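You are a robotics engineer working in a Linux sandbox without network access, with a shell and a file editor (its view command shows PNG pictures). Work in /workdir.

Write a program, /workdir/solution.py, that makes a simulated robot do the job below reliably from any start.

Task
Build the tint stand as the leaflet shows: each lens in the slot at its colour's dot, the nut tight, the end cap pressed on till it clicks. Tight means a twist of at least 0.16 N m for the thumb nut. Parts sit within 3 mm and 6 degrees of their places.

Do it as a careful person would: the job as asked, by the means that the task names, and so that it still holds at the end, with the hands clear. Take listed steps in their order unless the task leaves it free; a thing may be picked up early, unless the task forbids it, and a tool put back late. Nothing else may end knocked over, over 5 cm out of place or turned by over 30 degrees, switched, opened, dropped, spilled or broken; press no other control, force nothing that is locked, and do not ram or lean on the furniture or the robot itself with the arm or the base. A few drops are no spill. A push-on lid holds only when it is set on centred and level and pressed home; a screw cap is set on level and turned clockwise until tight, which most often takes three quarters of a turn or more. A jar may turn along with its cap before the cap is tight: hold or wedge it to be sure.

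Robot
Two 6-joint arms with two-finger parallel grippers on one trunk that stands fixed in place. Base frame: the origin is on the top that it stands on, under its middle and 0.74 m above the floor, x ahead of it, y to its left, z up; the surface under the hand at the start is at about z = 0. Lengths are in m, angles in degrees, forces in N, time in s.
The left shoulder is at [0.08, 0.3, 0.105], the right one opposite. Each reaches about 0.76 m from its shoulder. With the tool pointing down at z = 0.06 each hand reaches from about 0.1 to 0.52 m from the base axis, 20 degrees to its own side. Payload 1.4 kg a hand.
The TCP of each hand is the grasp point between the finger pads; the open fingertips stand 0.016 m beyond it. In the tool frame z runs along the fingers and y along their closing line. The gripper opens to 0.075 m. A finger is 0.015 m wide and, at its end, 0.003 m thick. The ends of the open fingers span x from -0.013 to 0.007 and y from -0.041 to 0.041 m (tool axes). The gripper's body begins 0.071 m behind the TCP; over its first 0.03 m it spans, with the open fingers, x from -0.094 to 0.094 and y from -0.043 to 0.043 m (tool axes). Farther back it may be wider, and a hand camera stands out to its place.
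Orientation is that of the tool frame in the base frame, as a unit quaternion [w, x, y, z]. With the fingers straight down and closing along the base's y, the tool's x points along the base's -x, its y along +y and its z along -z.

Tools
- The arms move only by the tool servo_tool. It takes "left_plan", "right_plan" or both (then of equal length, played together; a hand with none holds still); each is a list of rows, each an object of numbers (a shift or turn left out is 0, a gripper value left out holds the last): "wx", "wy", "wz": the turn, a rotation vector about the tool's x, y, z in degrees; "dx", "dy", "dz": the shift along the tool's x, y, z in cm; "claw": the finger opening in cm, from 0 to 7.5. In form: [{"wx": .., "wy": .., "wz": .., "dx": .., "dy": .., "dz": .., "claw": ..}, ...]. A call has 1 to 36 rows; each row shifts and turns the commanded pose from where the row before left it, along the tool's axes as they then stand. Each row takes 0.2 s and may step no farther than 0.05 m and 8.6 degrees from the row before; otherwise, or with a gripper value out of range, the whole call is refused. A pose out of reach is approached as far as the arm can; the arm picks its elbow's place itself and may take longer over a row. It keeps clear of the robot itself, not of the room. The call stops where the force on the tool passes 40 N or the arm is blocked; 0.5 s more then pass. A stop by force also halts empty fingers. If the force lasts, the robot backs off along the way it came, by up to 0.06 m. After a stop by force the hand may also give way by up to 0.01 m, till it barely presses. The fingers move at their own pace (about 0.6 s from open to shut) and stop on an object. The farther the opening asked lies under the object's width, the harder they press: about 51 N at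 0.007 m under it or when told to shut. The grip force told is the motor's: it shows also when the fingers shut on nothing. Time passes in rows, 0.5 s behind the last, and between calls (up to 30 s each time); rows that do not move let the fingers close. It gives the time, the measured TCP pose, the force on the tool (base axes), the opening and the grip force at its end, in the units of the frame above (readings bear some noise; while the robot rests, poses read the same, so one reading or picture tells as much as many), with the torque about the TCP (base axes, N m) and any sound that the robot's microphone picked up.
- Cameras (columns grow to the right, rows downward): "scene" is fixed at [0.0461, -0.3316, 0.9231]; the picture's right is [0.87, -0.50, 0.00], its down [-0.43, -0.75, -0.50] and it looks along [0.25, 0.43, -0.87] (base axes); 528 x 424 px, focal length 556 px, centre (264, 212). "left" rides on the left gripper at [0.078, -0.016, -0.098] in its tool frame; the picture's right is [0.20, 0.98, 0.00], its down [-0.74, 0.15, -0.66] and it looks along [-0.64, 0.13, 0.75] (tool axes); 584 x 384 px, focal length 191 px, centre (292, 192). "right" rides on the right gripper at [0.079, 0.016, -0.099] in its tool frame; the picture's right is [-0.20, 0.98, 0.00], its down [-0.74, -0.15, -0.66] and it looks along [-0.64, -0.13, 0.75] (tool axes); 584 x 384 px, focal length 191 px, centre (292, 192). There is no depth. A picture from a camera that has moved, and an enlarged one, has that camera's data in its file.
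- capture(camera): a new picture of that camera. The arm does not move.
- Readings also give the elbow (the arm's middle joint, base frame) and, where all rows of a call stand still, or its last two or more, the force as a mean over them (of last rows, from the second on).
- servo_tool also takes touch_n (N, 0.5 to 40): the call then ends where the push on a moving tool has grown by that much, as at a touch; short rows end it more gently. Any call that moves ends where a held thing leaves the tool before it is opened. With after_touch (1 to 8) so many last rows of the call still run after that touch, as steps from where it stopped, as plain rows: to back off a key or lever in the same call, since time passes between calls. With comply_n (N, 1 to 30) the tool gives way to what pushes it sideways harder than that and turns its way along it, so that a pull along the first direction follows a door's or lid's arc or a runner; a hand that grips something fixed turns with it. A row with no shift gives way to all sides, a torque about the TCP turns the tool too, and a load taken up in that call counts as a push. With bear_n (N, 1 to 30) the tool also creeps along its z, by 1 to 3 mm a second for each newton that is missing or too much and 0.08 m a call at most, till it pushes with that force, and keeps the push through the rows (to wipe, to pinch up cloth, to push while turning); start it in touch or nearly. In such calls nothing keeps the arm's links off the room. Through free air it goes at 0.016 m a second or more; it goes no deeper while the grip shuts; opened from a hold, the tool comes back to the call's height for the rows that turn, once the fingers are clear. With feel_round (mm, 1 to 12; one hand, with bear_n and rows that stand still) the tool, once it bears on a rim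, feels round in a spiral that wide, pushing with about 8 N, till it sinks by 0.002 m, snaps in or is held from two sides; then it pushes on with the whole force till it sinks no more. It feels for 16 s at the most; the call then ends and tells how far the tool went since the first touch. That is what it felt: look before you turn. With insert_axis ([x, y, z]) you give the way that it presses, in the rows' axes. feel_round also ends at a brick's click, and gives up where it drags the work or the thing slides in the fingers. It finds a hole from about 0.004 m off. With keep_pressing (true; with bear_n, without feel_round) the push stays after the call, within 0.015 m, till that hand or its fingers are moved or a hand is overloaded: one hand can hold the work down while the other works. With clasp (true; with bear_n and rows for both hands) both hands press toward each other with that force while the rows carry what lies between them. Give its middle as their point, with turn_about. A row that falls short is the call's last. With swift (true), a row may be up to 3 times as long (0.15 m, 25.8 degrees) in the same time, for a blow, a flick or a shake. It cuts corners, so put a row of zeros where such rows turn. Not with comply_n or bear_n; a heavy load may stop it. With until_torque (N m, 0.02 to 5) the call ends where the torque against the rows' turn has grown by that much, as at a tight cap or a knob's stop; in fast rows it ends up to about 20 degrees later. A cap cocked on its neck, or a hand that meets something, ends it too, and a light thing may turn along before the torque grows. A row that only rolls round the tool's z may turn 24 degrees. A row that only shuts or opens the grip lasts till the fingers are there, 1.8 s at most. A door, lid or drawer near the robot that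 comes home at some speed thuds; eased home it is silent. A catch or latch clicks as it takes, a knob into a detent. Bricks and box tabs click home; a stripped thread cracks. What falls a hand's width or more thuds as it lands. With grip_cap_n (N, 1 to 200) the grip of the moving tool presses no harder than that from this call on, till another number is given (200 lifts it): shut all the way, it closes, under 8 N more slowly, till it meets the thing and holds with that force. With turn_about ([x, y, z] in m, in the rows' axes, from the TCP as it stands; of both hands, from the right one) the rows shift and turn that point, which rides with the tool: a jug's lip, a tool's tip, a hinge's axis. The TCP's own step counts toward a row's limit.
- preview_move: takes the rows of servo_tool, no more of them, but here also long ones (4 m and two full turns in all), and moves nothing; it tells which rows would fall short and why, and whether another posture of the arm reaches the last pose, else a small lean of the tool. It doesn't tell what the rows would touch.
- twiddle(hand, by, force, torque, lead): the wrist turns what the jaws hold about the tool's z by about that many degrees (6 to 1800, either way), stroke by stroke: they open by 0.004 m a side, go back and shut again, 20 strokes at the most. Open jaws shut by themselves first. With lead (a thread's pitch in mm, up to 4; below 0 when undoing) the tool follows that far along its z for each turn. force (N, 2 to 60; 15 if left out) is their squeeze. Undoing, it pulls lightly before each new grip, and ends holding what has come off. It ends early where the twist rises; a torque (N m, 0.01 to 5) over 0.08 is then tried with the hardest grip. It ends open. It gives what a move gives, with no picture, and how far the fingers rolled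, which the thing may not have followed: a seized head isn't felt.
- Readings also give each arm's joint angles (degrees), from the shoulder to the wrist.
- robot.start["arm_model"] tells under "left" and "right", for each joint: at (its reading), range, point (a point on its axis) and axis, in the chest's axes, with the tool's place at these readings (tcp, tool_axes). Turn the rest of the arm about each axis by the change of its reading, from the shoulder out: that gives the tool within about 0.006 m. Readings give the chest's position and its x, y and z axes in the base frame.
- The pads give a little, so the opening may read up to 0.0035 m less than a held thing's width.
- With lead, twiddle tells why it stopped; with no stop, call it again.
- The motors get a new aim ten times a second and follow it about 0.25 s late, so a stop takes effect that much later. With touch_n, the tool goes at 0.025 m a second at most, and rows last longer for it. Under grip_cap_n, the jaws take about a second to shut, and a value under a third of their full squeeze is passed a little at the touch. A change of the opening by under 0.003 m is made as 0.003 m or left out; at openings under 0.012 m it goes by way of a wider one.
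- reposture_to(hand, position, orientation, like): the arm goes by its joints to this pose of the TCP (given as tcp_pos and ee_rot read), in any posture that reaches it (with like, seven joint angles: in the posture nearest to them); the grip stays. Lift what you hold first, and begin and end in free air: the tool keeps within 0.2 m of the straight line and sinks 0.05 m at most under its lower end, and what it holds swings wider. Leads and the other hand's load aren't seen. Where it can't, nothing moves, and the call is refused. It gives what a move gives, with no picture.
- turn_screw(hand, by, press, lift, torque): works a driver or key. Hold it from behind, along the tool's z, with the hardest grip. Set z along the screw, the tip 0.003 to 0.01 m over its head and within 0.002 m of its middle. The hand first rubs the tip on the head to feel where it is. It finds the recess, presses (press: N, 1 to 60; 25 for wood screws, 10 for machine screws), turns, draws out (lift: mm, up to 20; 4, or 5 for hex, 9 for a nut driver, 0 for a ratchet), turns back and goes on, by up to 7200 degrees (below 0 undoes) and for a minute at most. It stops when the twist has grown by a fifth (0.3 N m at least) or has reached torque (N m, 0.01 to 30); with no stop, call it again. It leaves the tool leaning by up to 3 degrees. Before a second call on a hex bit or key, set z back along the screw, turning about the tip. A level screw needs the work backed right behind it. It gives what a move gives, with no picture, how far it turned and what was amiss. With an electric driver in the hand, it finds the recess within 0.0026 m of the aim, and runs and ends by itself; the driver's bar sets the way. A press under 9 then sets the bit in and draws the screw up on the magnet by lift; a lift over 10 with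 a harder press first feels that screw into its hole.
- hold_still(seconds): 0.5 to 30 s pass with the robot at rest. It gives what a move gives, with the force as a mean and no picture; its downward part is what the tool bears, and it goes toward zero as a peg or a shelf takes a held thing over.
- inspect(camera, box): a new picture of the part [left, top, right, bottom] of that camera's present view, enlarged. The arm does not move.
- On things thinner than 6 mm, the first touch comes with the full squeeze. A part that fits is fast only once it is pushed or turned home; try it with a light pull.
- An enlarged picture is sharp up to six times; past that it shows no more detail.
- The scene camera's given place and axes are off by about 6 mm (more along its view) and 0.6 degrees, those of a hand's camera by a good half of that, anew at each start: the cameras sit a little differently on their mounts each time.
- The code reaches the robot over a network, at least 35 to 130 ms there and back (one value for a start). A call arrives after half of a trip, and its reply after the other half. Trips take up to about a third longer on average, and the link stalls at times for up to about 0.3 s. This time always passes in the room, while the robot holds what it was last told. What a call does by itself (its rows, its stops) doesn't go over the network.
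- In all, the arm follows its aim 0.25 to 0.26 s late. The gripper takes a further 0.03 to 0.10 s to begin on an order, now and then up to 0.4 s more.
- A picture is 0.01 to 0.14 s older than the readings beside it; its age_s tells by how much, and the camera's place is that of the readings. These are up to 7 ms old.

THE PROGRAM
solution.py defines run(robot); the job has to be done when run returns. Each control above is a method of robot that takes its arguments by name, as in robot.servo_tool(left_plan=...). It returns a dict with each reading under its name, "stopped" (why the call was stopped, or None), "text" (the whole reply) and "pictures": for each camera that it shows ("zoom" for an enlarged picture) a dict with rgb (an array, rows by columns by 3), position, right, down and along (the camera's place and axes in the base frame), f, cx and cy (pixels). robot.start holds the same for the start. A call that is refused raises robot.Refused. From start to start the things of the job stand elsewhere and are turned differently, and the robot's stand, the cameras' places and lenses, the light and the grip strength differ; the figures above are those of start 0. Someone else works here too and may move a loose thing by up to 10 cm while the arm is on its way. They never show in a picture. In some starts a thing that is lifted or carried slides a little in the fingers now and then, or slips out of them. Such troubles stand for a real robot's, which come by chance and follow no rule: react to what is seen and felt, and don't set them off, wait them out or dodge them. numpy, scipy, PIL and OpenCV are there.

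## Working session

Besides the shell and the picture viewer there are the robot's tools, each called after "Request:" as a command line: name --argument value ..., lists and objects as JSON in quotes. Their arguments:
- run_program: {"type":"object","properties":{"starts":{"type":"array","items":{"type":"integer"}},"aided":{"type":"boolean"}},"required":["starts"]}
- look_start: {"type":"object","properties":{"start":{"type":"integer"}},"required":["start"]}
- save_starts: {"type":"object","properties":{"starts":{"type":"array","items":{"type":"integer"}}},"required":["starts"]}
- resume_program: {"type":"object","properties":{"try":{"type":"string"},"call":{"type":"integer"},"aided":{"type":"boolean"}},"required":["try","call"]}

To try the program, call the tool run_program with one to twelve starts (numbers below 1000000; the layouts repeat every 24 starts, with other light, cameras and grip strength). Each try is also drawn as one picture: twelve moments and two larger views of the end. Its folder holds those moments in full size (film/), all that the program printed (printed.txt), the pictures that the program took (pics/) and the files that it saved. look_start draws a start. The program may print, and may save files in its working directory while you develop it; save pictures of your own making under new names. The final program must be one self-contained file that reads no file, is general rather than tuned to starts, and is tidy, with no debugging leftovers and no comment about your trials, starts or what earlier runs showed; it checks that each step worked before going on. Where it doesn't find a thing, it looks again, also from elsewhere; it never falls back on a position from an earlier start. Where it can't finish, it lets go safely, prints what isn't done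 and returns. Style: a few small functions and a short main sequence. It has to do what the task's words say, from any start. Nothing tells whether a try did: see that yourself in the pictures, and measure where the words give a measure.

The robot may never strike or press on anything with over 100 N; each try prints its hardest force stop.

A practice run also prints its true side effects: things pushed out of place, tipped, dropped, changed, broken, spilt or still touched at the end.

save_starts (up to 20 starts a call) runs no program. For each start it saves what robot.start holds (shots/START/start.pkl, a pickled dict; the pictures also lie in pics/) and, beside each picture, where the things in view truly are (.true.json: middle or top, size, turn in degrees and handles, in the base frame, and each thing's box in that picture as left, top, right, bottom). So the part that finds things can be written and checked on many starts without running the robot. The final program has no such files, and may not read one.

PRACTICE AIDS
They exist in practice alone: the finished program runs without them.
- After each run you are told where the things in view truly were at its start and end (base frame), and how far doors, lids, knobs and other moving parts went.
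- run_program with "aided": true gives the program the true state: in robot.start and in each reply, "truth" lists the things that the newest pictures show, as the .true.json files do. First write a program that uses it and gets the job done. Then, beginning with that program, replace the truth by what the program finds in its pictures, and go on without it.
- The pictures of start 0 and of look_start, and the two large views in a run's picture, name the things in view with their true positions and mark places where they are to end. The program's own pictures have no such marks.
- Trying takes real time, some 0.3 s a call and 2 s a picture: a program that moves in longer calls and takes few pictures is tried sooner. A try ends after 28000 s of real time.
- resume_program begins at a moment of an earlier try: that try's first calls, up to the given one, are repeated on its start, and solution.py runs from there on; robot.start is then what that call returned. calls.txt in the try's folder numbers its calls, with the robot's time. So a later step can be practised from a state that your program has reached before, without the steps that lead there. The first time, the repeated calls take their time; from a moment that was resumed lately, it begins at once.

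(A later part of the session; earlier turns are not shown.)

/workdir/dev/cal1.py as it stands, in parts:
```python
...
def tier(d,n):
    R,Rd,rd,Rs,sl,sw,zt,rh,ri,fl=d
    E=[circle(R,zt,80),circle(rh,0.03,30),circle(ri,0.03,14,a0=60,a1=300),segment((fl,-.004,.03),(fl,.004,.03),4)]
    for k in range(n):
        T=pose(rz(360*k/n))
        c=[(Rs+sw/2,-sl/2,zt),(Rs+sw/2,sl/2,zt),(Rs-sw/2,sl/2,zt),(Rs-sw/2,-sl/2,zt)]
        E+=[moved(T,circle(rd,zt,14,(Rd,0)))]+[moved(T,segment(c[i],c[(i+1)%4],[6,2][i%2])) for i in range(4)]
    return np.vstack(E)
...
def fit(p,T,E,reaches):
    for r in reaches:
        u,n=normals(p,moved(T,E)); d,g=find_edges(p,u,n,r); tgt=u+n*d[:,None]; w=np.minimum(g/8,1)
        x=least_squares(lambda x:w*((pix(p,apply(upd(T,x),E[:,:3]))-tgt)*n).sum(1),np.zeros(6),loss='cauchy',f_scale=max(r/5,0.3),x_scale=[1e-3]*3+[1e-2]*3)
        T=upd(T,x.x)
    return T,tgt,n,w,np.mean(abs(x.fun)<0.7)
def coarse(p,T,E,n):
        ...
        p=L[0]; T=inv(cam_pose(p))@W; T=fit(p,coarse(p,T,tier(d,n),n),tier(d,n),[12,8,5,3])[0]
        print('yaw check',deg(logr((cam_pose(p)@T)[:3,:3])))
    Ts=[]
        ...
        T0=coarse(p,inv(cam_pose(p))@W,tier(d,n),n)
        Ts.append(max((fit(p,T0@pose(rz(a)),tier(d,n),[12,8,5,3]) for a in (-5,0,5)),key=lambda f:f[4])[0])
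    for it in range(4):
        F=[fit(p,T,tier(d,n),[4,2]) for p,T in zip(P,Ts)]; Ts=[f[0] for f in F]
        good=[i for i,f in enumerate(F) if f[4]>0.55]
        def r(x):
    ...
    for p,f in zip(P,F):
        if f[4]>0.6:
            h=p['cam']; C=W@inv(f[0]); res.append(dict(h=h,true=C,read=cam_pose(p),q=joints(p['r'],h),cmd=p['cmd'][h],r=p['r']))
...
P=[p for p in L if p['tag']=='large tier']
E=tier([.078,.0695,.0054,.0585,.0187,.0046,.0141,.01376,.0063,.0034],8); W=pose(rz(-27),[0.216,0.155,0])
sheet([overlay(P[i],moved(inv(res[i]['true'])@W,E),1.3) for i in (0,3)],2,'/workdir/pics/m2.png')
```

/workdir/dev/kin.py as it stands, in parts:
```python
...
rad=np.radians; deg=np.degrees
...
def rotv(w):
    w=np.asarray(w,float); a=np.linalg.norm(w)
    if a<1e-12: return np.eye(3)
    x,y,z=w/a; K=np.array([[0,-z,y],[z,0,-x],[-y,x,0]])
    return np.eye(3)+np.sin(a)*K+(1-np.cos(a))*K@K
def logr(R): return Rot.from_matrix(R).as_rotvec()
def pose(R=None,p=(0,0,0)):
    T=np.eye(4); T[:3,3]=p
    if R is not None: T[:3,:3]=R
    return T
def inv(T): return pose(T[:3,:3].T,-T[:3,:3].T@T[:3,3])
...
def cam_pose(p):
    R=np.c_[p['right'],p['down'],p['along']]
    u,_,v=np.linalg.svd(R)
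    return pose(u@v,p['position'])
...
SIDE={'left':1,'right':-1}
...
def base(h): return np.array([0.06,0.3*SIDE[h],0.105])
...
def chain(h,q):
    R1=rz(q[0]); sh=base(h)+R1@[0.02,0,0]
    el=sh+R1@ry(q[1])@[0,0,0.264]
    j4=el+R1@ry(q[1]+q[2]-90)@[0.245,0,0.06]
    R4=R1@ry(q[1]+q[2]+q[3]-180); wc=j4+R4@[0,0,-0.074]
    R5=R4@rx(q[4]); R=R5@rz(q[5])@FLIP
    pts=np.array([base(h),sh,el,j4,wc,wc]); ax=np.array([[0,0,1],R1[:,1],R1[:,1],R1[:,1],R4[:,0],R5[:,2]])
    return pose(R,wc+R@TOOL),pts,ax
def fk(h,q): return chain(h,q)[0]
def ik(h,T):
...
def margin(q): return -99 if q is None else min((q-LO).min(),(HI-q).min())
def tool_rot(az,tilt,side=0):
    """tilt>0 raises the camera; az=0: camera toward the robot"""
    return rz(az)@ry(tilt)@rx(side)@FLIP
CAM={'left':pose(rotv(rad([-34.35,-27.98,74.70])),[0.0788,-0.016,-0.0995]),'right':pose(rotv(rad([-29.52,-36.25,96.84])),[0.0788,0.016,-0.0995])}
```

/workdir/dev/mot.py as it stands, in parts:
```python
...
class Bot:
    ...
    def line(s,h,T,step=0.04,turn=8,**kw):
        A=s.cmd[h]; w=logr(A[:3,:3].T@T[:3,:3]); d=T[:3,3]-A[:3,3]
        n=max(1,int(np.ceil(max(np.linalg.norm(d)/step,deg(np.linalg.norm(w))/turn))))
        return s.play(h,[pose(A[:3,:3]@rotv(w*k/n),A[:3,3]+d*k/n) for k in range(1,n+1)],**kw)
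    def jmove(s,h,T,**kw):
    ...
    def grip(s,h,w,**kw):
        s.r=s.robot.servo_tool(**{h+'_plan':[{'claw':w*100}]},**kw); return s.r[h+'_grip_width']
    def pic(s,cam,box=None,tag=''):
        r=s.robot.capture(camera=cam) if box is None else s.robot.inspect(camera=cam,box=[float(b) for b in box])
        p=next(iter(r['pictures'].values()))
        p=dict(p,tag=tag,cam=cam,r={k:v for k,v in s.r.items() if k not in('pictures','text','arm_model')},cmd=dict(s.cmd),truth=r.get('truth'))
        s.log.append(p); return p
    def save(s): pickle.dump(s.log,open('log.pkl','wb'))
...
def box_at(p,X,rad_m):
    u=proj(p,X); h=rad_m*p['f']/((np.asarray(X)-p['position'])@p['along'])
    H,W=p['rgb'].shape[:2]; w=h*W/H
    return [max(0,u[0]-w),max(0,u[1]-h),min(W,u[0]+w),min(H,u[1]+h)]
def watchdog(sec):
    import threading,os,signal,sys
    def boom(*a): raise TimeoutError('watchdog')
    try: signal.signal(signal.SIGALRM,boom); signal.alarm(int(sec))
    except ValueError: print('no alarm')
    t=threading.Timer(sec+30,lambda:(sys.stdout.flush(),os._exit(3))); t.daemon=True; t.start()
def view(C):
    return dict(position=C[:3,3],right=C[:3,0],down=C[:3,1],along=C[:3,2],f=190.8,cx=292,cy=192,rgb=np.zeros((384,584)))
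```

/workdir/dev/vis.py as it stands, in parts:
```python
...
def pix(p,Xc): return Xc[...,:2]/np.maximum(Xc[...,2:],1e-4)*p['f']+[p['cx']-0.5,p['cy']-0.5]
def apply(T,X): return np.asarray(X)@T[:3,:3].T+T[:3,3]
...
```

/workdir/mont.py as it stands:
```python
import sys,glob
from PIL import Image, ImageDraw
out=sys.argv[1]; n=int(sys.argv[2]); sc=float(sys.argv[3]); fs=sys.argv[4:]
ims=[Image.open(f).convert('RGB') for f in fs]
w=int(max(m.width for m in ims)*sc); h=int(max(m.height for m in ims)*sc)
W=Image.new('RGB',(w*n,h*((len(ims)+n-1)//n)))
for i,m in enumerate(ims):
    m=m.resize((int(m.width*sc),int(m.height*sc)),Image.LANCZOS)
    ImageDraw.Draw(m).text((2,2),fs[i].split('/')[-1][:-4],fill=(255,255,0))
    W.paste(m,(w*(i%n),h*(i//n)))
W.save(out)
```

View /workdir/pics/m2.png

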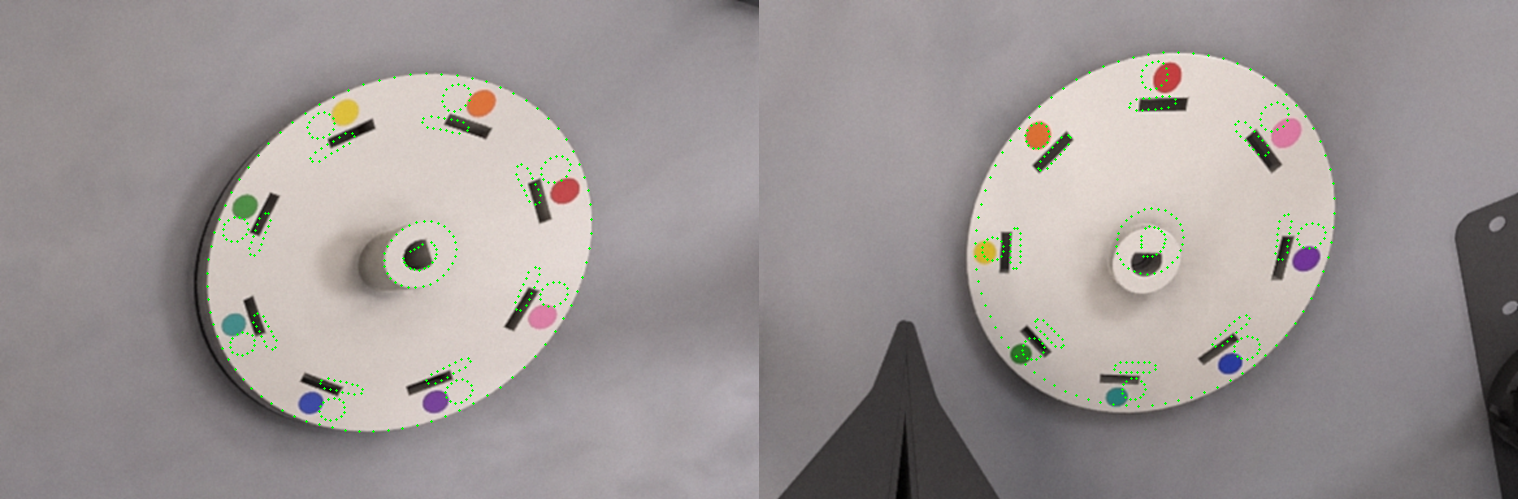

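```bash
cd /workdir/dev; python3 - <<'E'
s=open('cal1.py').read()
s=s.replace("np.mean(abs(x.fun)<0.7)","np.mean((abs(x.fun)<0.7)&(w>0.6))")
s=s.replace("""        print('yaw check',deg(logr((cam_pose(p)@T)[:3,:3])))""","""        Fs=[fit(p,T@pose(rz(a)),tier(d,n),[12,8,5,3]) for a in range(-90,-40,5)]; f=max(Fs,key=lambda f:f[4]); T=f[0]
        print('yaw check',deg(logr((cam_pose(p)@T)[:3,:3])),f[4],pix(p,apply(T,[0.0695,0,0.014])))
        W=pose(rz(-27-90+22.5*0+YAW),W[:3,3]); WL=W""")
s=s.replace("res=[]","res=[]; import sys; YAW=float(sys.argv[1])")
s=s.replace("W=pose(rz(-27),[0.216,0.155,0])\nsheet","W=WL\nsheet")
open('cal1.py','w').write(s)
E
python3 cal1.py 22.5 | cut -c1-200
```

```text
yaw check [   0.1246    0.1419 -117.8792] 0.5733695652173914 [418.5755 264.7148]Traceback (most recent call last):
  File "/workdir/dev/cal1.py", line 49, in <module>
    d[1:]=least_squares(r,np.r_[d[1:],np.zeros(6*len(good[:8]))],loss='cauchy',f_scale=0.5,x_scale=1e-3,max_nfev=12).x[:9]
          ~~~~~~~~~~~~~^^^^^^^^^^^^^^^^^^^^^^^^^^^^^^^^^^^^^^^^^^^^^^^^^^^^^^^^^^^^^^^^^^^^^^^^^^^^^^^^^^^^^^^^^^^^^
    return func(*args, **kwargs)
    vector_fun = VectorFunction(
        fun_wrapped,
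    ...<6 lines>...
        workers=workers
    )
    self._update_fun()
    ~~~~~~~~~~~~~~~~^^
    self.f = self.fun_wrapped(xp_copy(self.x))
             ~~~~~~~~~~~~~~~~^^^^^^^^^^^^^^^^^
    return np.atleast_1d(self.fun(x))
                         ~~~~~~~~^^^
    return self.f(x, *self.args, **self.kwargs)
           ~~~~~~^^^^^^^^^^^^^^^^^^^^^^^^^^^^^^
  File "/workdir/dev/cal1.py", line 48, in r
    return np.concatenate([F[i][3]*((pix(P[i],apply(upd(Ts[i],x[9+6*k:15+6*k]),E[:,:3]))-F[i][1])*F[i][2]).sum(1) for k,i in enumerate(good[:8])])
           ~~~~~~~~~~~~~~^^^^^^^^^^^^^^^^^^^^^^^^^^^^^^^^^^^^^^^^^^^^^^^^^^^^^^^^^^^^^^^^^^^^^^^^^^^^^^^^^^^^^^^^^^^^^^^^^^^^^^^^^^^^^^^^^^^^^^^^^
ValueError: need at least one array to concatenate
```

```bash
cd /workdir/dev; sed -i 's/for a in (-5,0,5))/for a in (-12,-8,-4,0,4,8,12))/; s/if f\[4\]>0.55/if f[4]>0.5/; s/if f\[4\]>0.6/if f[4]>0.5/' cal1.py; python3 cal1.py 0 | cut -c1-200
```

```text
yaw check [   0.1246    0.1419 -117.8792] 0.5733695652173914 [418.5755 264.7148]
large tier [78.     69.6397  5.3209 58.2285 18.6625  4.6659 14.1812 13.7424  6.2268  3.5526] 24
large tier [78.     69.6355  5.3326 58.4872 18.6501  4.2158 14.191  13.7386  6.2309  3.5526] 24
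large tier [78.     69.6361  5.332  59.1291 18.6405  2.9504 14.1754 13.7405  6.2293  3.558 ] 24
large tier [78.     69.6362  5.3312 59.1891 18.614   2.7683 14.1583 13.7398  6.2291  3.5626] 24
[0.8668 0.894  0.8832 0.2609 0.8397 0.2255 0.8451 0.8288 0.8397 0.788  0.1223 0.7989 0.1957 0.8804 0.8913 0.8913 0.8288 0.2364 0.8533 0.1984 0.2147 0.8995 0.8397 0.8342
 0.8668 0.8179 0.8668 0.8505 0.8723 0.875  0.0897 0.8261]
small tier [48.     40.5899  5.3758 31.0477 18.7086  4.668  14.2468 13.7682  6.3266  3.4632] 32
small tier [48.     40.589   5.3822 31.0466 18.7058  4.6646 14.2488 13.7714  6.3268  3.4187] 32
small tier [48.     40.589   5.3833 31.046  18.7068  4.6649 14.2466 13.7709  6.3256  3.3934] 32
small tier [48.     40.5891  5.3831 31.0459 18.7046  4.6644 14.2459 13.7691  6.3271  3.1801] 32
[0.9556 0.9597 0.9516 0.9556 0.9556 0.9516 0.9315 0.9274 0.9556 0.9395 0.9677 0.9637 0.9153 0.9556 0.9435 0.9556 0.9073 0.9032 0.9153 0.9073 0.9395 0.9435 0.9476 0.9234
 0.9556 0.9395 0.9113 0.8952 0.9476 0.9194 0.9637 0.871 ]
l [ 32.  -3.  97.  75. -28.  85.] [-8.7  7.5  1. ] [ 1.8  1.  -1.6]
l [-56.   5.  96.  73.  -7.  25.] [ 1.1 -3.3 -0.5] [ 0.9 -1.1 -2.4]
l [ 11.   4.  91.  83. -29. -98.] [-0.1  1.3  5.4] [-2.1 -0.6 -2.1]
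l [-22.   7.  93.  69.  -3.  79.] [-2.3  5.4  1.3] [ 1.6  0.4 -2.2]
l [  4.  12.  93.  83.  -6. -59.] [ 4.2  0.9 -0.5] [-1.3 -2.  -2.8]
l [   8.    5.  102.   65.  -18. -100.] [-0.1 -1.1  4.7] [-1.8 -0.6 -2.3]
l [-50.  -9. 100.  82.   1. -39.] [-1.8 -7.3  0.2] [-0.3 -1.5 -2.9]
l [ 21.   8.  98.  82. -28.  66.] [-4.5  8.5 -0.7] [ 2.4  0.4 -1.4]
r [ 11. -18. 111.  81. -13.  67.] [-0.9  0.   3.9] [-0.5 -0.2  1. ]
r [-23. -21. 118.  72.  20.  86.] [-2.1 -1.5  3.3] [-0.4 -0.4  1.3]
r [ -8.  10.  87.  78.  -8. 112.] [0.8 1.  3.2] [-0.3 -0.4  1. ]
r [-40.   3. 101.  69.   6. -68.] [-3.1  3.5  3.1] [0.5 0.6 0.5]
r [-44.  16.  88.  70.  26. -79.] [-3.   2.5  2.7] [0.6 0.4 0.8]
r [-10. -13. 106.  76.   1. 106.] [-0.2  1.5  3.3] [-0.3 -0.8  0.9]
r [   4.   -8.  113.   80.  -22. -109.] [-2.4  3.8  3.6] [ 0.  -0.   0.4]
r [-34.   0.  89.  84.  19.  94.] [-1.7 -1.6  3.2] [-0.4 -0.4  1.3]
r [-17.   4.  96.  69. -13.  80.] [-0.6  0.9  3.1] [-0.7 -0.7  1. ]
r [   7.  -18.  120.   78.  -34. -112.] [-3.2  4.8  2.2] [0.2 0.1 0.4]
r [-54. -12. 110.  83.  13.  41.] [-1.5 -0.7  3. ] [-0.8 -0.3  0.7]
```

```bash
cd /workdir/dev; cat >> kin.py <<'E'
def gravity(h,q):
    T,P,A=chain(h,q)
    pts=[(P[1]+P[2])/2,(P[2]+P[3])/2,P[3],P[4],T[:3,:3]@[-0.04,0,-0.085]+T[:3,3]]; m=[1.4,1.0,0.45,0.4,0.7]; first=[1,2,3,4,5]
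    return np.array([sum(np.cross(p-P[j],[0,0,-9.81*w])@A[j] for p,w,f in zip(pts,m,first) if f>=j) for j in range(6)])
E
cat > cal2.py <<'E'
from kin import *
import pickle
from scipy.optimize import least_squares
np.set_printoptions(precision=2,suppress=True,linewidth=170)
R=pickle.load(open('cal1.pkl','rb'))
for h in SIDE:
    D=[r for r in R if r['h']==h]
    for r in D:
        r['q']=ik(h,r['read']@inv(CAM[h])); r['g']=gravity(h,r['q'])
        r['s']=np.tanh((ik(h,r['cmd'])-r['q'])/0.1)
    for i,r in enumerate(D): r['dir']=np.sign(r['q']-D[i-1]['q'])
    for mode in ['off','off+sag','off+sag+dir','off+sag+sgn','all']:
        def f(x,pr=True):
            out=[]
            for r in D:
                q=r['q']+x[:6]
                if mode!='off': q=q+x[6:12]*r['g']
                if 'dir' in mode or mode=='all': q=q+x[21:27]*r['dir']
                if 'sgn' in mode or mode=='all': q=q+x[27:33]*np.tanh(r['g']/0.05)
                C=fk(h,q)@CAM[h]@pose(rotv(rad(x[15:18])),x[12:15]/1000)
                E=inv(C)@pose(None,[x[18]/1000,x[19]/1000,x[20]/1000])@r['true']
                out+=[np.r_[E[:3,3]*1000,deg(logr(E[:3,:3]))*4]]
            if not pr: return np.array(out)
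            return np.r_[np.ravel(out),x[:6]/4,x[6:12]/2,x[12:15]/6,x[15:18]/.7,x[18:21]/1,x[21:]/1]
        x=least_squares(f,np.zeros(33)).x
        e=f(x,False); print(h,mode,'rms',np.sqrt((e**2).mean(0))/[1,1,1,4,4,4],'\n   off',x[:6],'sag',x[6:12],'cam',x[12:18],'w',x[18:21],x[21:] if mode.count('+')!=1 and mode!='off' else '')
print(D[0]['g'],D[0]['q'])
E
python3 cal2.py
```

```text
left off rms [0.73 1.02 0.62 0.24 0.26 0.25] 
   off [ 0.74 -0.46  0.88 -2.04 -0.83  1.67] sag [-0. -0. -0. -0.  0. -0.] cam [ 2.86  5.92  0.57  0.02  0.14 -0.07] w [7.   0.35 0.72] 
left off+sag rms [0.74 1.   0.53 0.2  0.22 0.26] 
   off [ 0.71 -0.67 -1.39 -2.27 -0.75  1.72] sag [-0.    0.03  0.48  0.69 -0.6   0.56] cam [ 2.8   6.1   0.38  0.04  0.1  -0.1 ] w [6.89 0.32 0.29] 
left off+sag+dir rms [0.71 1.   0.53 0.2  0.18 0.22] 
   off [ 0.69 -0.68 -1.27 -2.25 -0.75  1.7 ] sag [-0.    0.04  0.44  0.68 -0.68  0.4 ] cam [ 2.83  6.    0.45  0.03  0.11 -0.1 ] w [6.86 0.16 0.27] [-0.01 -0.03 -0.03  0.02 -0.03 -0.18  0.    0.    0.    0.    0.    0.  ]
left off+sag+sgn rms [0.75 1.01 0.54 0.19 0.21 0.24] 
   off [ 0.72 -0.61 -0.79 -2.29 -0.77  1.73] sag [-0.    0.03  0.37 -0.06 -1.14  0.18] cam [ 2.87  6.04  0.45  0.01  0.12 -0.09] w [6.87 0.38 0.28] [-0.    0.    0.   -0.   -0.    0.    0.   -0.04 -0.05  0.18  0.12  0.87]
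left all rms [0.72 1.   0.56 0.19 0.16 0.21] 
   off [ 0.7  -0.65 -0.83 -2.28 -0.77  1.71] sag [ 0.    0.04  0.36 -0.14 -1.25  0.13] cam [ 2.92  5.99  0.51  0.    0.13 -0.09] w [6.84 0.22 0.26] [-0.01 -0.04 -0.02  0.04 -0.02 -0.17 -0.   -0.04 -0.05  0.21  0.13  0.63]
right off rms [0.59 0.59 0.62 0.22 0.22 0.25] 
   off [-0.06  0.08 -0.2   0.54  0.27 -0.71] sag [-0. -0.  0. -0.  0.  0.] cam [-2.75  2.67 -3.44 -0.15 -0.03  0.1 ] w [ 0.1  -0.41  1.4 ] 
right off+sag rms [0.51 0.52 0.57 0.21 0.2  0.24] 
   off [-0.06 -0.03 -1.81  0.43  0.27 -0.71] sag [-0.    0.02  0.33  0.79 -0.08  1.  ] cam [-2.73  2.4  -3.21 -0.13 -0.03  0.11] w [ 0.17 -0.44  0.73] 
right off+sag+dir rms [0.45 0.54 0.55 0.2  0.14 0.18] 
   off [-0.04 -0.06 -1.64  0.53  0.27 -0.71] sag [ 0.    0.04  0.26  0.67 -0.19  0.42] cam [-2.7   2.26 -3.07 -0.14 -0.03  0.1 ] w [ 0.32 -0.36  0.93] [-0.04 -0.04  0.01 -0.05 -0.01 -0.18  0.    0.    0.    0.    0.    0.  ]
right off+sag+sgn rms [0.51 0.53 0.57 0.2  0.18 0.22] 
   off [-0.05 -0.01 -1.81  0.43  0.27 -0.73] sag [-0.    0.02  0.34  0.25 -0.4   0.28] cam [-2.72  2.31 -3.13 -0.13 -0.03  0.11] w [ 0.18 -0.38  0.58] [ 0.   -0.   -0.   -0.    0.    0.    0.   -0.   -0.11  0.09  0.07  1.38]
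right all rms [0.44 0.54 0.53 0.2  0.14 0.17] 
   off [-0.03 -0.04 -1.67  0.53  0.26 -0.72] sag [ 0.    0.04  0.29  0.05 -0.58  0.13] cam [-2.7   2.24 -3.04 -0.15 -0.04  0.1 ] w [ 0.31 -0.33  0.84] [-0.04 -0.04  0.01 -0.06 -0.02 -0.16 -0.   -0.   -0.1   0.11  0.08  0.66]
[ 0.    2.54  5.1   0.11  0.15 -0.  ] [ 10.94 -17.7  111.44  81.23 -12.63  67.8 ]
```

```bash
cd /workdir/dev; python3 - <<'E'
import pickle
L=pickle.load(open('/workdir/runs/008_start11/log.pkl','rb'))
S={}
for p in L:
    for t in p['truth'] or []:
        if 'lens' not in t['name']: S[(t['name'],tuple(t['centre']))]=t
for t in S.values(): print(t)
E
cat > exp.py <<'E'
from mot import *
CAL={'left':dict(off=np.array([0.71,-0.67,-1.39,-2.27,-0.75,1.72]),sag=np.array([0,0.03,0.48,0.69,0,0]),cam=pose(rotv(rad([.04,.1,-.1])),[.0028,.0061,.0004]),w=np.array([.0069,.0003,.0003])),
 'right':dict(off=np.array([-0.06,-0.03,-1.81,0.43,0.27,-0.71]),sag=np.array([0,0.02,0.33,0.79,0,0]),cam=pose(rotv(rad([-.13,-.03,.11])),[-.00273,.0024,-.0032]),w=np.array([.0002,-.0004,.0007]))}
class X(Bot):
    def true(s,h,T=None):
        q=ik(h,s.T(h) if T is None else T); c=CAL[h]
        return pose(None,-c['w'])@fk(h,q+c['off']+c['sag']*gravity(h,q))
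    def want(s,h,T):
        c=CAL[h]; q=ik(h,pose(None,c['w'])@T)
        return fk(h,q-c['off']-c['sag']*gravity(h,q))
    def go(s,h,T,**k): return s.jmove(h,s.want(h,T),**k)
    def lin(s,h,T,**k): return s.line(h,s.want(h,T),**k)
    def fine(s,h,T,n=3):
        for i in range(n):
            E=inv(s.true(h))@T
            if np.linalg.norm(E[:3,3])<0.0007: break
            s.line(h,s.cmd[h]@pose(rotv(0.7*logr(E[:3,:3])),0.8*E[:3,3]))
    def say(s,h,tag):
        extra=[l for l in s.r['text'].split('\n') if not l.startswith(('left_','right_','time','chest')) and 'joints allow' not in l]
        print(tag,'t',s.r['time'],'p',(s.true(h)[:3,3]*1000).round(1),'F',s.r[h+'_wrist_force'],'M',s.r[h+'_ft_torque'],'w',s.r[h+'_grip_width'],s.r[h+'_finger_force'],extra)
    def look(s,h,X,r): return s.pic(h,box_at(view(s.true(h)@CAM[h]@CAL[h]['cam']),X,r))
    def tru(s,*names):
        for t in s.log[-1]['truth']:
            if any(n in t['name'] for n in names): print('   ',t['name'],t['centre'],t['yaw'],t['tilt'],t['foot_top_z'])
    def hold(s,t=0.6): s.r=s.robot.hold_still(seconds=t)
def az_of(h,p): return deg(np.arctan2(p[1]-base(h)[1],p[0]-base(h)[0]))
def up(T,dz): return pose(None,[0,0,dz])@T
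def at(R,X,off=(0,0,0)): return pose(R,np.array(X)-R@np.array(off))
E
cd ..; cat > solution.py <<'E'
import sys; sys.path.insert(0,'/workdir/dev')
from exp import *
def run(robot):
    watchdog(400)
    b=X(robot); sc=robot.start['pictures']['scene']; h='right'
    S=np.array([0.198,-0.064,0]); off=(-0.003,0,0.006)
    try:
        P=np.array([0.379,-0.09,0.018]); G=at(tool_rot(az_of(h,P),-25),P,off)
        b.go(h,up(G,0.12),claw=0.04); b.lin(h,up(G,0.04)); b.fine(h,up(G,0.04)); b.look(h,P,0.05)
        b.lin(h,G,step=0.015); b.fine(h,G); b.say(h,'at'); b.grip(h,0,grip_cap_n=20); b.say(h,'grip')
        b.lin(h,up(G,0.12)); R=tool_rot(az_of(h,S),-25)
        b.go(h,at(G[:3,:3],[0.33,-0.12,0.24],off))
        G=at(R,S+[0,0,0.225],off); b.go(h,G); b.fine(h,G); b.look(h,S+[0,0,0.2],0.04); b.pic(h)
        b.lin(h,up(G,-0.075),step=0.008); b.say(h,'down'); b.look(h,S+[0,0,0.16],0.04)
        b.grip(h,0.04); b.say(h,'let go'); b.pic('scene',box_at(sc,S+[0,0,0.1],0.1)); b.tru('spindle','spacer')
        b.hold(); b.say(h,'free')
        b.grip(h,0,grip_cap_n=200); b.say(h,'shaft')
        G=up(G,-0.075); b.lin(h,up(G,0.03),step=0.01); b.hold(); b.say(h,'lift')
        G=at(tool_rot(az_of(h,S)-40,-25),[0.23,-0.13,0.15],off)
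        b.lin(h,up(G,0.03),step=0.02,turn=5); b.hold(); b.say(h,'moved');b.pic('scene',box_at(sc,[0.23,-0.13,0.1],0.1)); b.tru('spindle','spacer')
        b.lin(h,G,step=0.01); b.hold(); b.say(h,'set'); b.grip(h,0.04); b.lin(h,up(G,0.09)); b.pic('scene'); b.tru('spindle','spacer')
    finally: b.save()
E
```

```text
{'name': 'spindle base', 'centre': [0.198, -0.064, 0.1], 'size': [0.12, 0.12, 0.199], 'yaw': 13.0, 'tilt': 0, 'foot_top_z': [0.0, 0.199]}
{'name': 'foot collar', 'centre': [0.562, -0.278, 0.007], 'size': [0.04, 0.04, 0.014], 'yaw': 144.0, 'tilt': 0, 'foot_top_z': [0.0, 0.014]}
{'name': 'large tier', 'centre': [0.216, 0.155, 0.015], 'size': [0.156, 0.156, 0.03], 'yaw': -27.0, 'tilt': 0, 'foot_top_z': [0.0, 0.03]}
{'name': 'small tier', 'centre': [0.23, -0.33, 0.015], 'size': [0.096, 0.096, 0.03], 'yaw': -124.0, 'tilt': 0, 'foot_top_z': [0.0, 0.03]}
```

Request:
run_program --starts '[11]' --aided true

```text
start 11: the program ran to its end; ended at 33 s after 33 calls; force stops 0; side effects: none; picture: runs/009_start11/film.png
truly, at the start (base frame, m): spindle base middle [0.198, -0.064, 0.1], turned 13.0 degrees; foot collar middle [0.562, -0.278, 0.007], turned 144.0 degrees; sample lens middle [0.447, -0.359, 0.031], turned -90.0 degrees; sample lens middle [0.422, 0.254, 0.031], turned -103.0 degrees; sample lens middle [0.399, -0.301, 0.031], turned -90.0 degrees; sample lens middle [0.482, 0.299, 0.031], turned -103.0 degrees; sample lens middle [0.447, -0.243, 0.031], turned -90.0 degrees; sample lens middle [0.449, 0.367, 0.031], turned -103.0 degrees; sample lens middle [0.399, -0.359, 0.031], turned -90.0 degrees; sample lens middle [0.496, 0.356, 0.031], turned -103.0 degrees; large tier middle [0.216, 0.155, 0.015],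 turned -27.0 degrees; sample lens middle [0.399, -0.243, 0.031], turned -90.0 degrees; sample lens middle [0.436, 0.31, 0.031], turned -103.0 degrees; sample lens middle [0.469, 0.243, 0.031], turned -103.0 degrees; sample lens middle [0.447, -0.301, 0.031], turned -90.0 degrees; small tier middle [0.23, -0.33, 0.015], turned -124.0 degrees
truly, at the end (base frame, m): spindle base middle [0.211, -0.151, 0.1], turned -23.0 degrees; foot collar middle [0.562, -0.278, 0.007], turned 144.0 degrees; sample lens middle [0.447, -0.359, 0.031], turned -90.0 degrees; sample lens middle [0.422, 0.254, 0.031], turned -103.0 degrees; sample lens middle [0.399, -0.301, 0.031], turned -90.0 degrees; sample lens middle [0.482, 0.299, 0.031], turned -103.0 degrees; sample lens middle [0.447, -0.243, 0.031], turned -90.0 degrees; sample lens middle [0.449, 0.367, 0.031], turned -103.0 degrees; sample lens middle [0.399, -0.359, 0.031], turned -90.0 degrees; sample lens middle [0.496, 0.356, 0.031], turned -103.0 degrees; large tier middle [0.216, 0.155, 0.015], turned -27.0 degrees; sample lens middle [0.399, -0.243, 0.031], turned -90.0 degrees; sample lens middle [0.436, 0.31, 0.031], turned -103.0 degrees; sample lens middle [0.469, 0.243, 0.031], turned -103.0 degrees; sample lens middle [0.447, -0.301, 0.031], turned -90.0 degrees; small tier middle [0.23, -0.33, 0.015], turned -124.0 degrees
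at t 9.0 p [375.3 -91.7  21.8] F [0.2, 0.1, 1.0] M [-0.01, 0.06, 0.01] w 0.04 0.1 []
grip t 11.3 p [374.7 -92.8  21.1] F [2.6, 2.5, 0.7] M [-0.01, 0.06, 0.04] w 0.0208 15.8 []
down t 19.1 p [194.6 -67.6 155. ] F [1.8, 2.9, 3.2] M [-0.09, 0.05, -0.02] w 0.0206 16.5 []
let go t 20.6 p [194.3 -67.2 154.6] F [-0.3, 0.0, 0.4] M [-0.02, 0.02, -0.01] w 0.0396 0.0 ['heard: thud']
    spindle base [0.198, -0.064, 0.1] 13.0 0 [0.0, 0.199]
    tier spacer [0.199, -0.064, 0.028] 135.0 0 [0.014, 0.042]
free t 21.9 p [194.3 -67.2 154.6] F [0.2, -0.4, 0.6] M [0.01, 0.04, 0.0] w 0.0396 0.0 []
shaft t 23.0 p [194.4 -67.2 154.5] F [-1.7, -1.4, -0.5] M [0.12, 0.01, 0.0] w 0.0116 54.1 []
lift t 25.4 p [188.3 -77.9 178.4] F [-1.7, -3.1, -17.9] M [0.1, -0.03, 0.0] w 0.0116 54.0 []
moved t 28.8 p [ 216.7 -136.3  180.4] F [2.8, 3.8, -9.6] M [0.08, 0.01, 0.02] w 0.0116 54.1 []
    spindle base [0.22, -0.137, 0.124] -26.0 3 [0.021, 0.227]
    tier spacer [0.217, -0.14, 0.053] 96.0 3 [0.038, 0.068]
set t 31.2 p [ 207.8 -146.9  154.5] F [-5.0, -5.0, 13.7] M [0.44, 0.17, 0.01] w 0.0116 53.7 []
    spindle base [0.211, -0.151, 0.1] -23.0 0 [0.0, 0.199]
```

```bash
cd /workdir; python3 mont.py pics/m2.png 3 0.8 $(ls runs/009_start11/pics/*.png | grep -v 000_ | head -6)
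```

```text
(no output)
```

View /workdir/pics/m2.png

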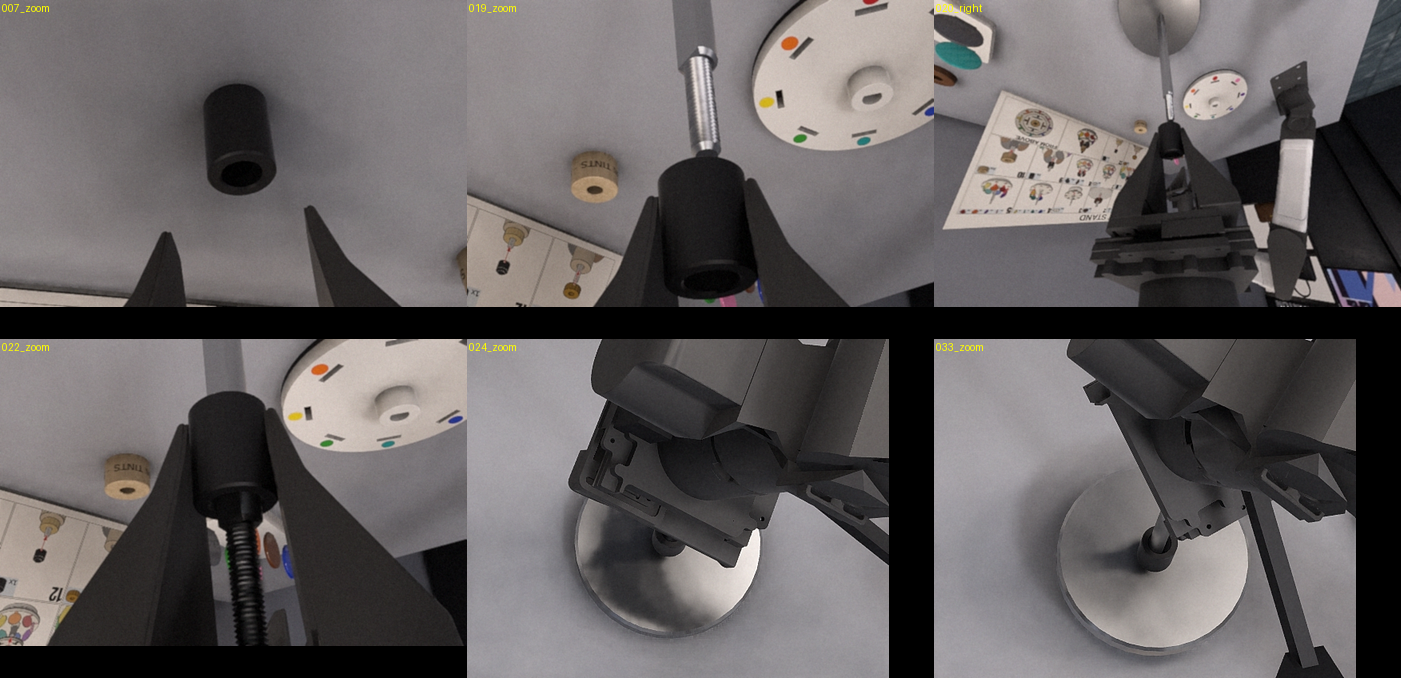

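```bash
cd /workdir/dev; python3 - <<'E'
from exp import *
h='right'
for r in [0.15,0.2,0.25,0.3,0.35,0.4,0.45]:
    row=[]
    for z in [0.19,0.2,0.21,0.225,0.25]:
        o=[]
        for azs in ([0],[-45,0,45]):
            o.append(next((t for t in range(0,60) if all(margin(ik(h,pose(tool_rot(a,-t),[0.06+r,-0.3,z])))>1.5 for a in azs)),-1))
        row.append(tuple(o))
    print(r,row)
st=pickle.load(open('/workdir/shots/11/start.pkl','rb')); p=st['pictures']['scene']
for u in [(406,174),(433,167),(452,126)]:
    d=p['along']+p['right']*(u[0]-p['cx'])/p['f']+p['down']*(u[1]-p['cy'])/p['f']; print(p['position']+d*(0.01-p['position'][2])/d[2])
E
cd ..; cat > solution.py <<'E'
import sys; sys.path.insert(0,'/workdir/dev')
from exp import *
def run(robot):
    watchdog(400)
    b=X(robot); sc=robot.start['pictures']['scene']; h='right'
    S=np.array([0.198,-0.064,0]); off=(-0.003,0,0.008)
    try:
        P=np.array([0.342,-0.368,0.011]); G=at(tool_rot(az_of(h,P),-12),P,off)
        b.lin(h,up(G,0.12),claw=0.05); b.lin(h,up(G,0.04)); b.fine(h,up(G,0.04)); b.look(h,P,0.08); b.tru('nut','cap')
        b.lin(h,G,step=0.015); b.fine(h,G); b.say(h,'at'); b.grip(h,0,grip_cap_n=20); b.say(h,'grip')
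        b.lin(h,up(G,0.12)); R=tool_rot(az_of(h,S),-12)
        b.go(h,at(R,[0.21,-0.12,0.214],off))
        G=at(R,S+[0,0,0.214],off); b.go(h,G); b.fine(h,G); b.look(h,S+[0,0,0.2],0.03); b.tru('nut','cap'); b.say(h,'over')
        for i in range(5):
            b.line(h,up(b.cmd[h],-0.003)); b.say(h,'down')
        b.look(h,S+[0,0,0.2],0.03); b.tru('nut')
        for i in range(3):
            b.r=robot.twiddle(hand=h,by=360,lead=1.25); b.say(h,'tw'); b.cmd[h]=b.T(h)
            b.look(h,S+[0,0,0.2],0.03); b.tru('nut','spindle')
    finally: b.save()
E
```

```text
0.15 [(10, 18), (14, 28), (17, -1), (21, -1), (28, -1)]
0.2 [(6, 9), (9, 13), (12, 18), (16, 25), (22, 42)]
0.25 [(5, 7), (7, 10), (10, 14), (14, 20), (20, 29)]
0.3 [(6, 8), (9, 11), (11, 15), (14, 19), (20, 28)]
0.35 [(10, 12), (12, 15), (14, 18), (16, 22), (21, 29)]
0.4 [(14, 18), (16, 20), (18, 23), (20, 27), (25, 33)]
0.45 [(20, 26), (22, 28), (23, 30), (26, 34), (30, 39)]
[ 0.332  -0.3096  0.01  ]
[ 0.3387 -0.3706  0.01  ]
[ 0.4263 -0.4354  0.01  ]
```

Request:
run_program --starts '[11]' --aided true

```text
start 11: the program ran to its end; ended at 236 s after 30 calls; force stops 0; side effects: ts base is still touched; picture: runs/010_start11/film.png
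truly, at the start (base frame, m): spindle base middle [0.198, -0.064, 0.1], turned 13.0 degrees; foot collar middle [0.562, -0.278, 0.007], turned 144.0 degrees; sample lens middle [0.447, -0.359, 0.031], turned -90.0 degrees; sample lens middle [0.422, 0.254, 0.031], turned -103.0 degrees; sample lens middle [0.399, -0.301, 0.031], turned -90.0 degrees; sample lens middle [0.482, 0.299, 0.031], turned -103.0 degrees; sample lens middle [0.447, -0.243, 0.031], turned -90.0 degrees; sample lens middle [0.449, 0.367, 0.031], turned -103.0 degrees; sample lens middle [0.399, -0.359, 0.031], turned -90.0 degrees; sample lens middle [0.496, 0.356, 0.031], turned -103.0 degrees; large tier middle [0.216, 0.155, 0.015], turned -27.0 degrees; sample lens middle [0.399, -0.243, 0.031], turned -90.0 degrees; sample lens middle [0.436, 0.31, 0.031], turned -103.0 degrees; sample lens middle [0.469, 0.243, 0.031], turned -103.0 degrees; sample lens middle [0.447, -0.301, 0.031], turned -90.0 degrees; small tier middle [0.23, -0.33, 0.015], turned -124.0 degrees
truly, at the end (base frame, m): spindle base middle [0.217, -0.064, 0.1], turned -9.0 degrees; foot collar middle [0.562, -0.278, 0.007], turned 144.0 degrees; sample lens middle [0.447, -0.359, 0.031], turned -90.0 degrees; sample lens middle [0.422, 0.254, 0.031], turned -103.0 degrees; sample lens middle [0.399, -0.301, 0.031], turned -90.0 degrees; sample lens middle [0.482, 0.299, 0.031], turned -103.0 degrees; sample lens middle [0.447, -0.243, 0.031], turned -90.0 degrees; sample lens middle [0.449, 0.367, 0.031], turned -103.0 degrees; sample lens middle [0.399, -0.359, 0.031], turned -90.0 degrees; sample lens middle [0.496, 0.356, 0.031], turned -103.0 degrees; large tier middle [0.216, 0.155, 0.015], turned -27.0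 degrees; sample lens middle [0.399, -0.243, 0.031], turned -90.0 degrees; sample lens middle [0.436, 0.31, 0.031], turned -103.0 degrees; sample lens middle [0.469, 0.243, 0.031], turned -103.0 degrees; sample lens middle [0.447, -0.301, 0.031], turned -90.0 degrees; small tier middle [0.23, -0.33, 0.015], turned -124.0 degrees
at t 8.4 p [ 338.5 -367.4   17.4] F [3.6, 0.0, -0.6] M [0.0, -0.01, 0.0] w 0.05 0.0 []
grip t 10.8 p [ 338.3 -367.1   17.9] F [1.9, 0.3, 1.1] M [0.03, -0.02, 0.01] w 0.0282 16.0 []
over t 18.8 p [197.1 -67.1 221.5] F [1.0, 3.7, 2.8] M [0.01, 0.01, -0.01] w 0.0282 16.1 []
down t 19.9 p [196.5 -68.1 219.1] F [0.4, 3.0, 4.6] M [-0.01, 0.02, -0.01] w 0.0282 16.2 []
down t 20.9 p [196.7 -68.4 218.4] F [-0.1, 2.5, 11.0] M [-0.06, 0.01, -0.03] w 0.0282 16.2 []
down t 21.6 p [196.2 -69.2 216.2] F [1.0, 2.1, 12.2] M [0.0, 0.1, 0.04] w 0.0284 18.1 []
down t 22.9 p [194.8 -69.5 214.2] F [-1.2, -0.8, 16.6] M [0.02, 0.0, 0.0] w 0.028 15.7 []
down t 23.9 p [192.8 -71.5 208.8] F [-2.2, -1.8, 10.3] M [0.12, -0.05, 0.02] w 0.0266 15.7 []
tw t 67.2 p [197.5 -65.  206.9] F [-0.3, -2.0, 0.3] M [-0.18, 0.05, 0.01] w 0.0086 35.8 ['heard: thud', 'fingers rolled: 281.0', 'strokes: 4', 'stopped: the grip shut on nothing']
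    spindle base [0.198, -0.064, 0.1] 13.0 0 [0.0, 0.199]
tw t 184.5 p [200.2 -70.3 179.7] F [-2.3, -0.7, -2.4] M [0.0, -0.04, 0.06] w 0.075 0.1 ['fingers rolled: 360.0', 'strokes: 8']
    spindle base [0.214, -0.064, 0.1] -6.0 0 [0.0, 0.199]
tw t 235.9 p [209.7 -52.1 186.8] F [3.1, 0.7, 2.2] M [-0.22, 0.23, 0.07] w 0.0096 16.2 ['fingers rolled: 21.0', 'strokes: 3', 'stopped: the arm has no room for the strokes']
    spindle base [0.217, -0.064, 0.1] -9.0 0 [0.0, 0.2]
```

```bash
cd /workdir; python3 mont.py pics/m2.png 3 0.8 $(ls runs/010_start11/pics/*.png | grep -v 000_ | head -6)
```

```text
(no output)
```

View /workdir/pics/m2.png

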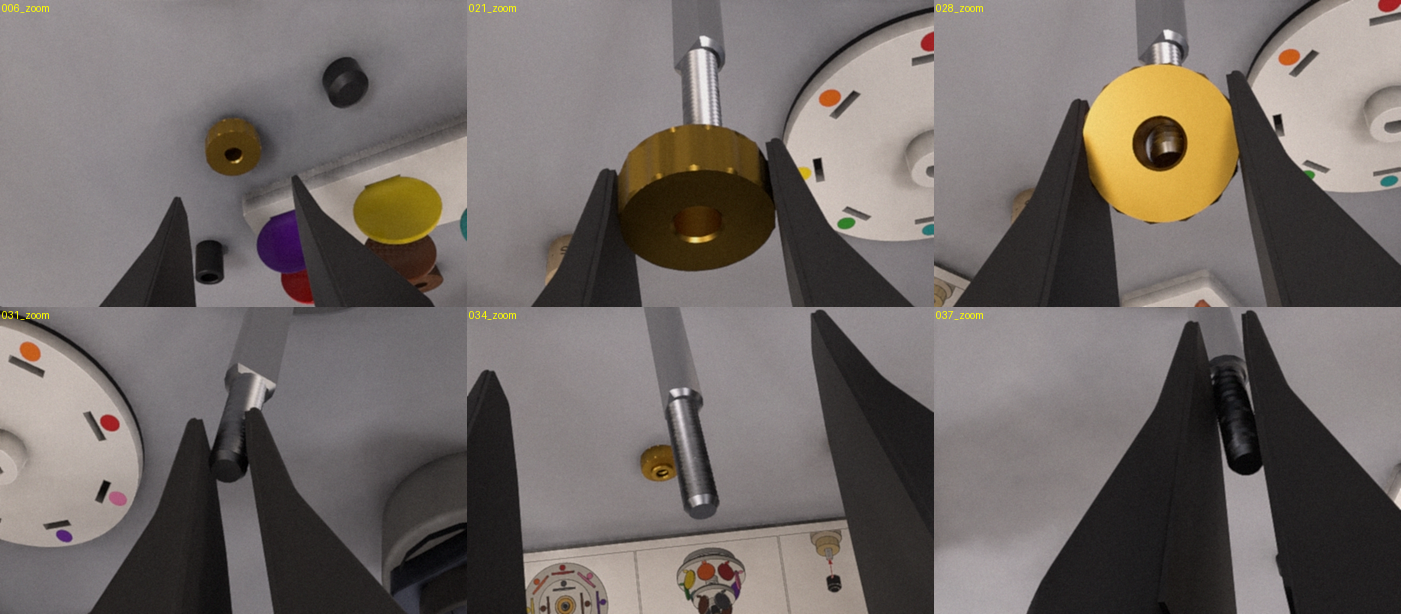

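```bash
cd /workdir/dev; cat > sv.py <<'E'
from mot import *
def survey_q(h):
    s=SIDE[h]
    return [np.array([s*a,b,c,d,s*e,s*f]) for a,b,c,d,e,f in [(-5,2,68,80,25,-100),(45,2,68,80,-25,100),(0,2,68,80,-25,100)]]
if __name__=='__main__':
    for h in SIDE:
        for q in survey_q(h):
            T=fk(h,q);C=T@CAM[h];print(h,T[:3,3],C[:3,3],C[:3,2],C[:3,1])
E
python3 sv.py
```

```text
left [0.4169 0.3787 0.3342] [0.356  0.415  0.4406] [ 0.4712 -0.3186 -0.8225] [-0.2021 -0.9467  0.2509]
left [0.384  0.4691 0.3342] [0.3772 0.4259 0.4544] [ 0.0184  0.35   -0.9366] [-0.9218  0.3687  0.1196]
left [0.4087 0.1905 0.3342] [0.3733 0.1647 0.4544] [ 0.2605  0.2344 -0.9366] [-0.3911  0.9125  0.1196]
right [ 0.4169 -0.3787  0.3342] [ 0.356  -0.415   0.4406] [ 0.4714  0.3186 -0.8223] [-0.2018  0.9467  0.2511]
right [ 0.384  -0.4691  0.3342] [ 0.3772 -0.4259  0.4544] [ 0.0183 -0.3498 -0.9367] [-0.922  -0.3683  0.1195]
right [ 0.4087 -0.1905  0.3342] [ 0.3733 -0.1647  0.4544] [ 0.2603 -0.2344 -0.9367] [-0.3915 -0.9124  0.1195]
```

```bash
cd /workdir/dev; sed -i 's/\[(-5,2,68,80,25,-100),(45,2,68,80,-25,100),(0,2,68,80,-25,100)\]/[(-5,-12,86,84,35,-105),(50,-12,86,84,-35,105),(-5,-12,86,84,-35,105)]/' sv.py; python3 sv.py | head -3; cd ..; cat > solution.py <<'E'
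import sys,time; sys.path.insert(0,'/workdir/dev')
from sv import *
def run(robot):
    watchdog(200); t=time.time(); print('start',t%1000)
    b=Bot(robot)
    try:
        for h in SIDE:
            p=b.T(h)[:3,3]; a=deg(np.arctan2(*(p-base(h))[1::-1]))
            b.jmove(h,pose(tool_rot(a,-30),[p[0],p[1],0.28]),claw=0)
        for h in SIDE:
            for q in survey_q(h):
                b.jmove(h,fk(h,q)); b.pic(h,tag='survey')
            b.jmove(h,fk(h,np.array([SIDE[h]*35,-12,86,84,0,0])))
        b.pic('scene')
    finally: b.save()
    print('end',time.time()%1000)
E
```

```text
left [0.3346 0.4066 0.3205] [0.2923 0.419  0.4406] [ 0.3267 -0.1336 -0.9356] [-0.1662 -0.9827  0.0822]
left [0.3295 0.4188 0.3205] [0.3228 0.4078 0.4477] [ 0.0171  0.0953 -0.9953] [-0.9498  0.3126  0.0136]
left [0.3119 0.1473 0.3205] [0.299  0.1466 0.4477] [ 0.0879  0.0407 -0.9953] [-0.2887  0.9573  0.0136]
```

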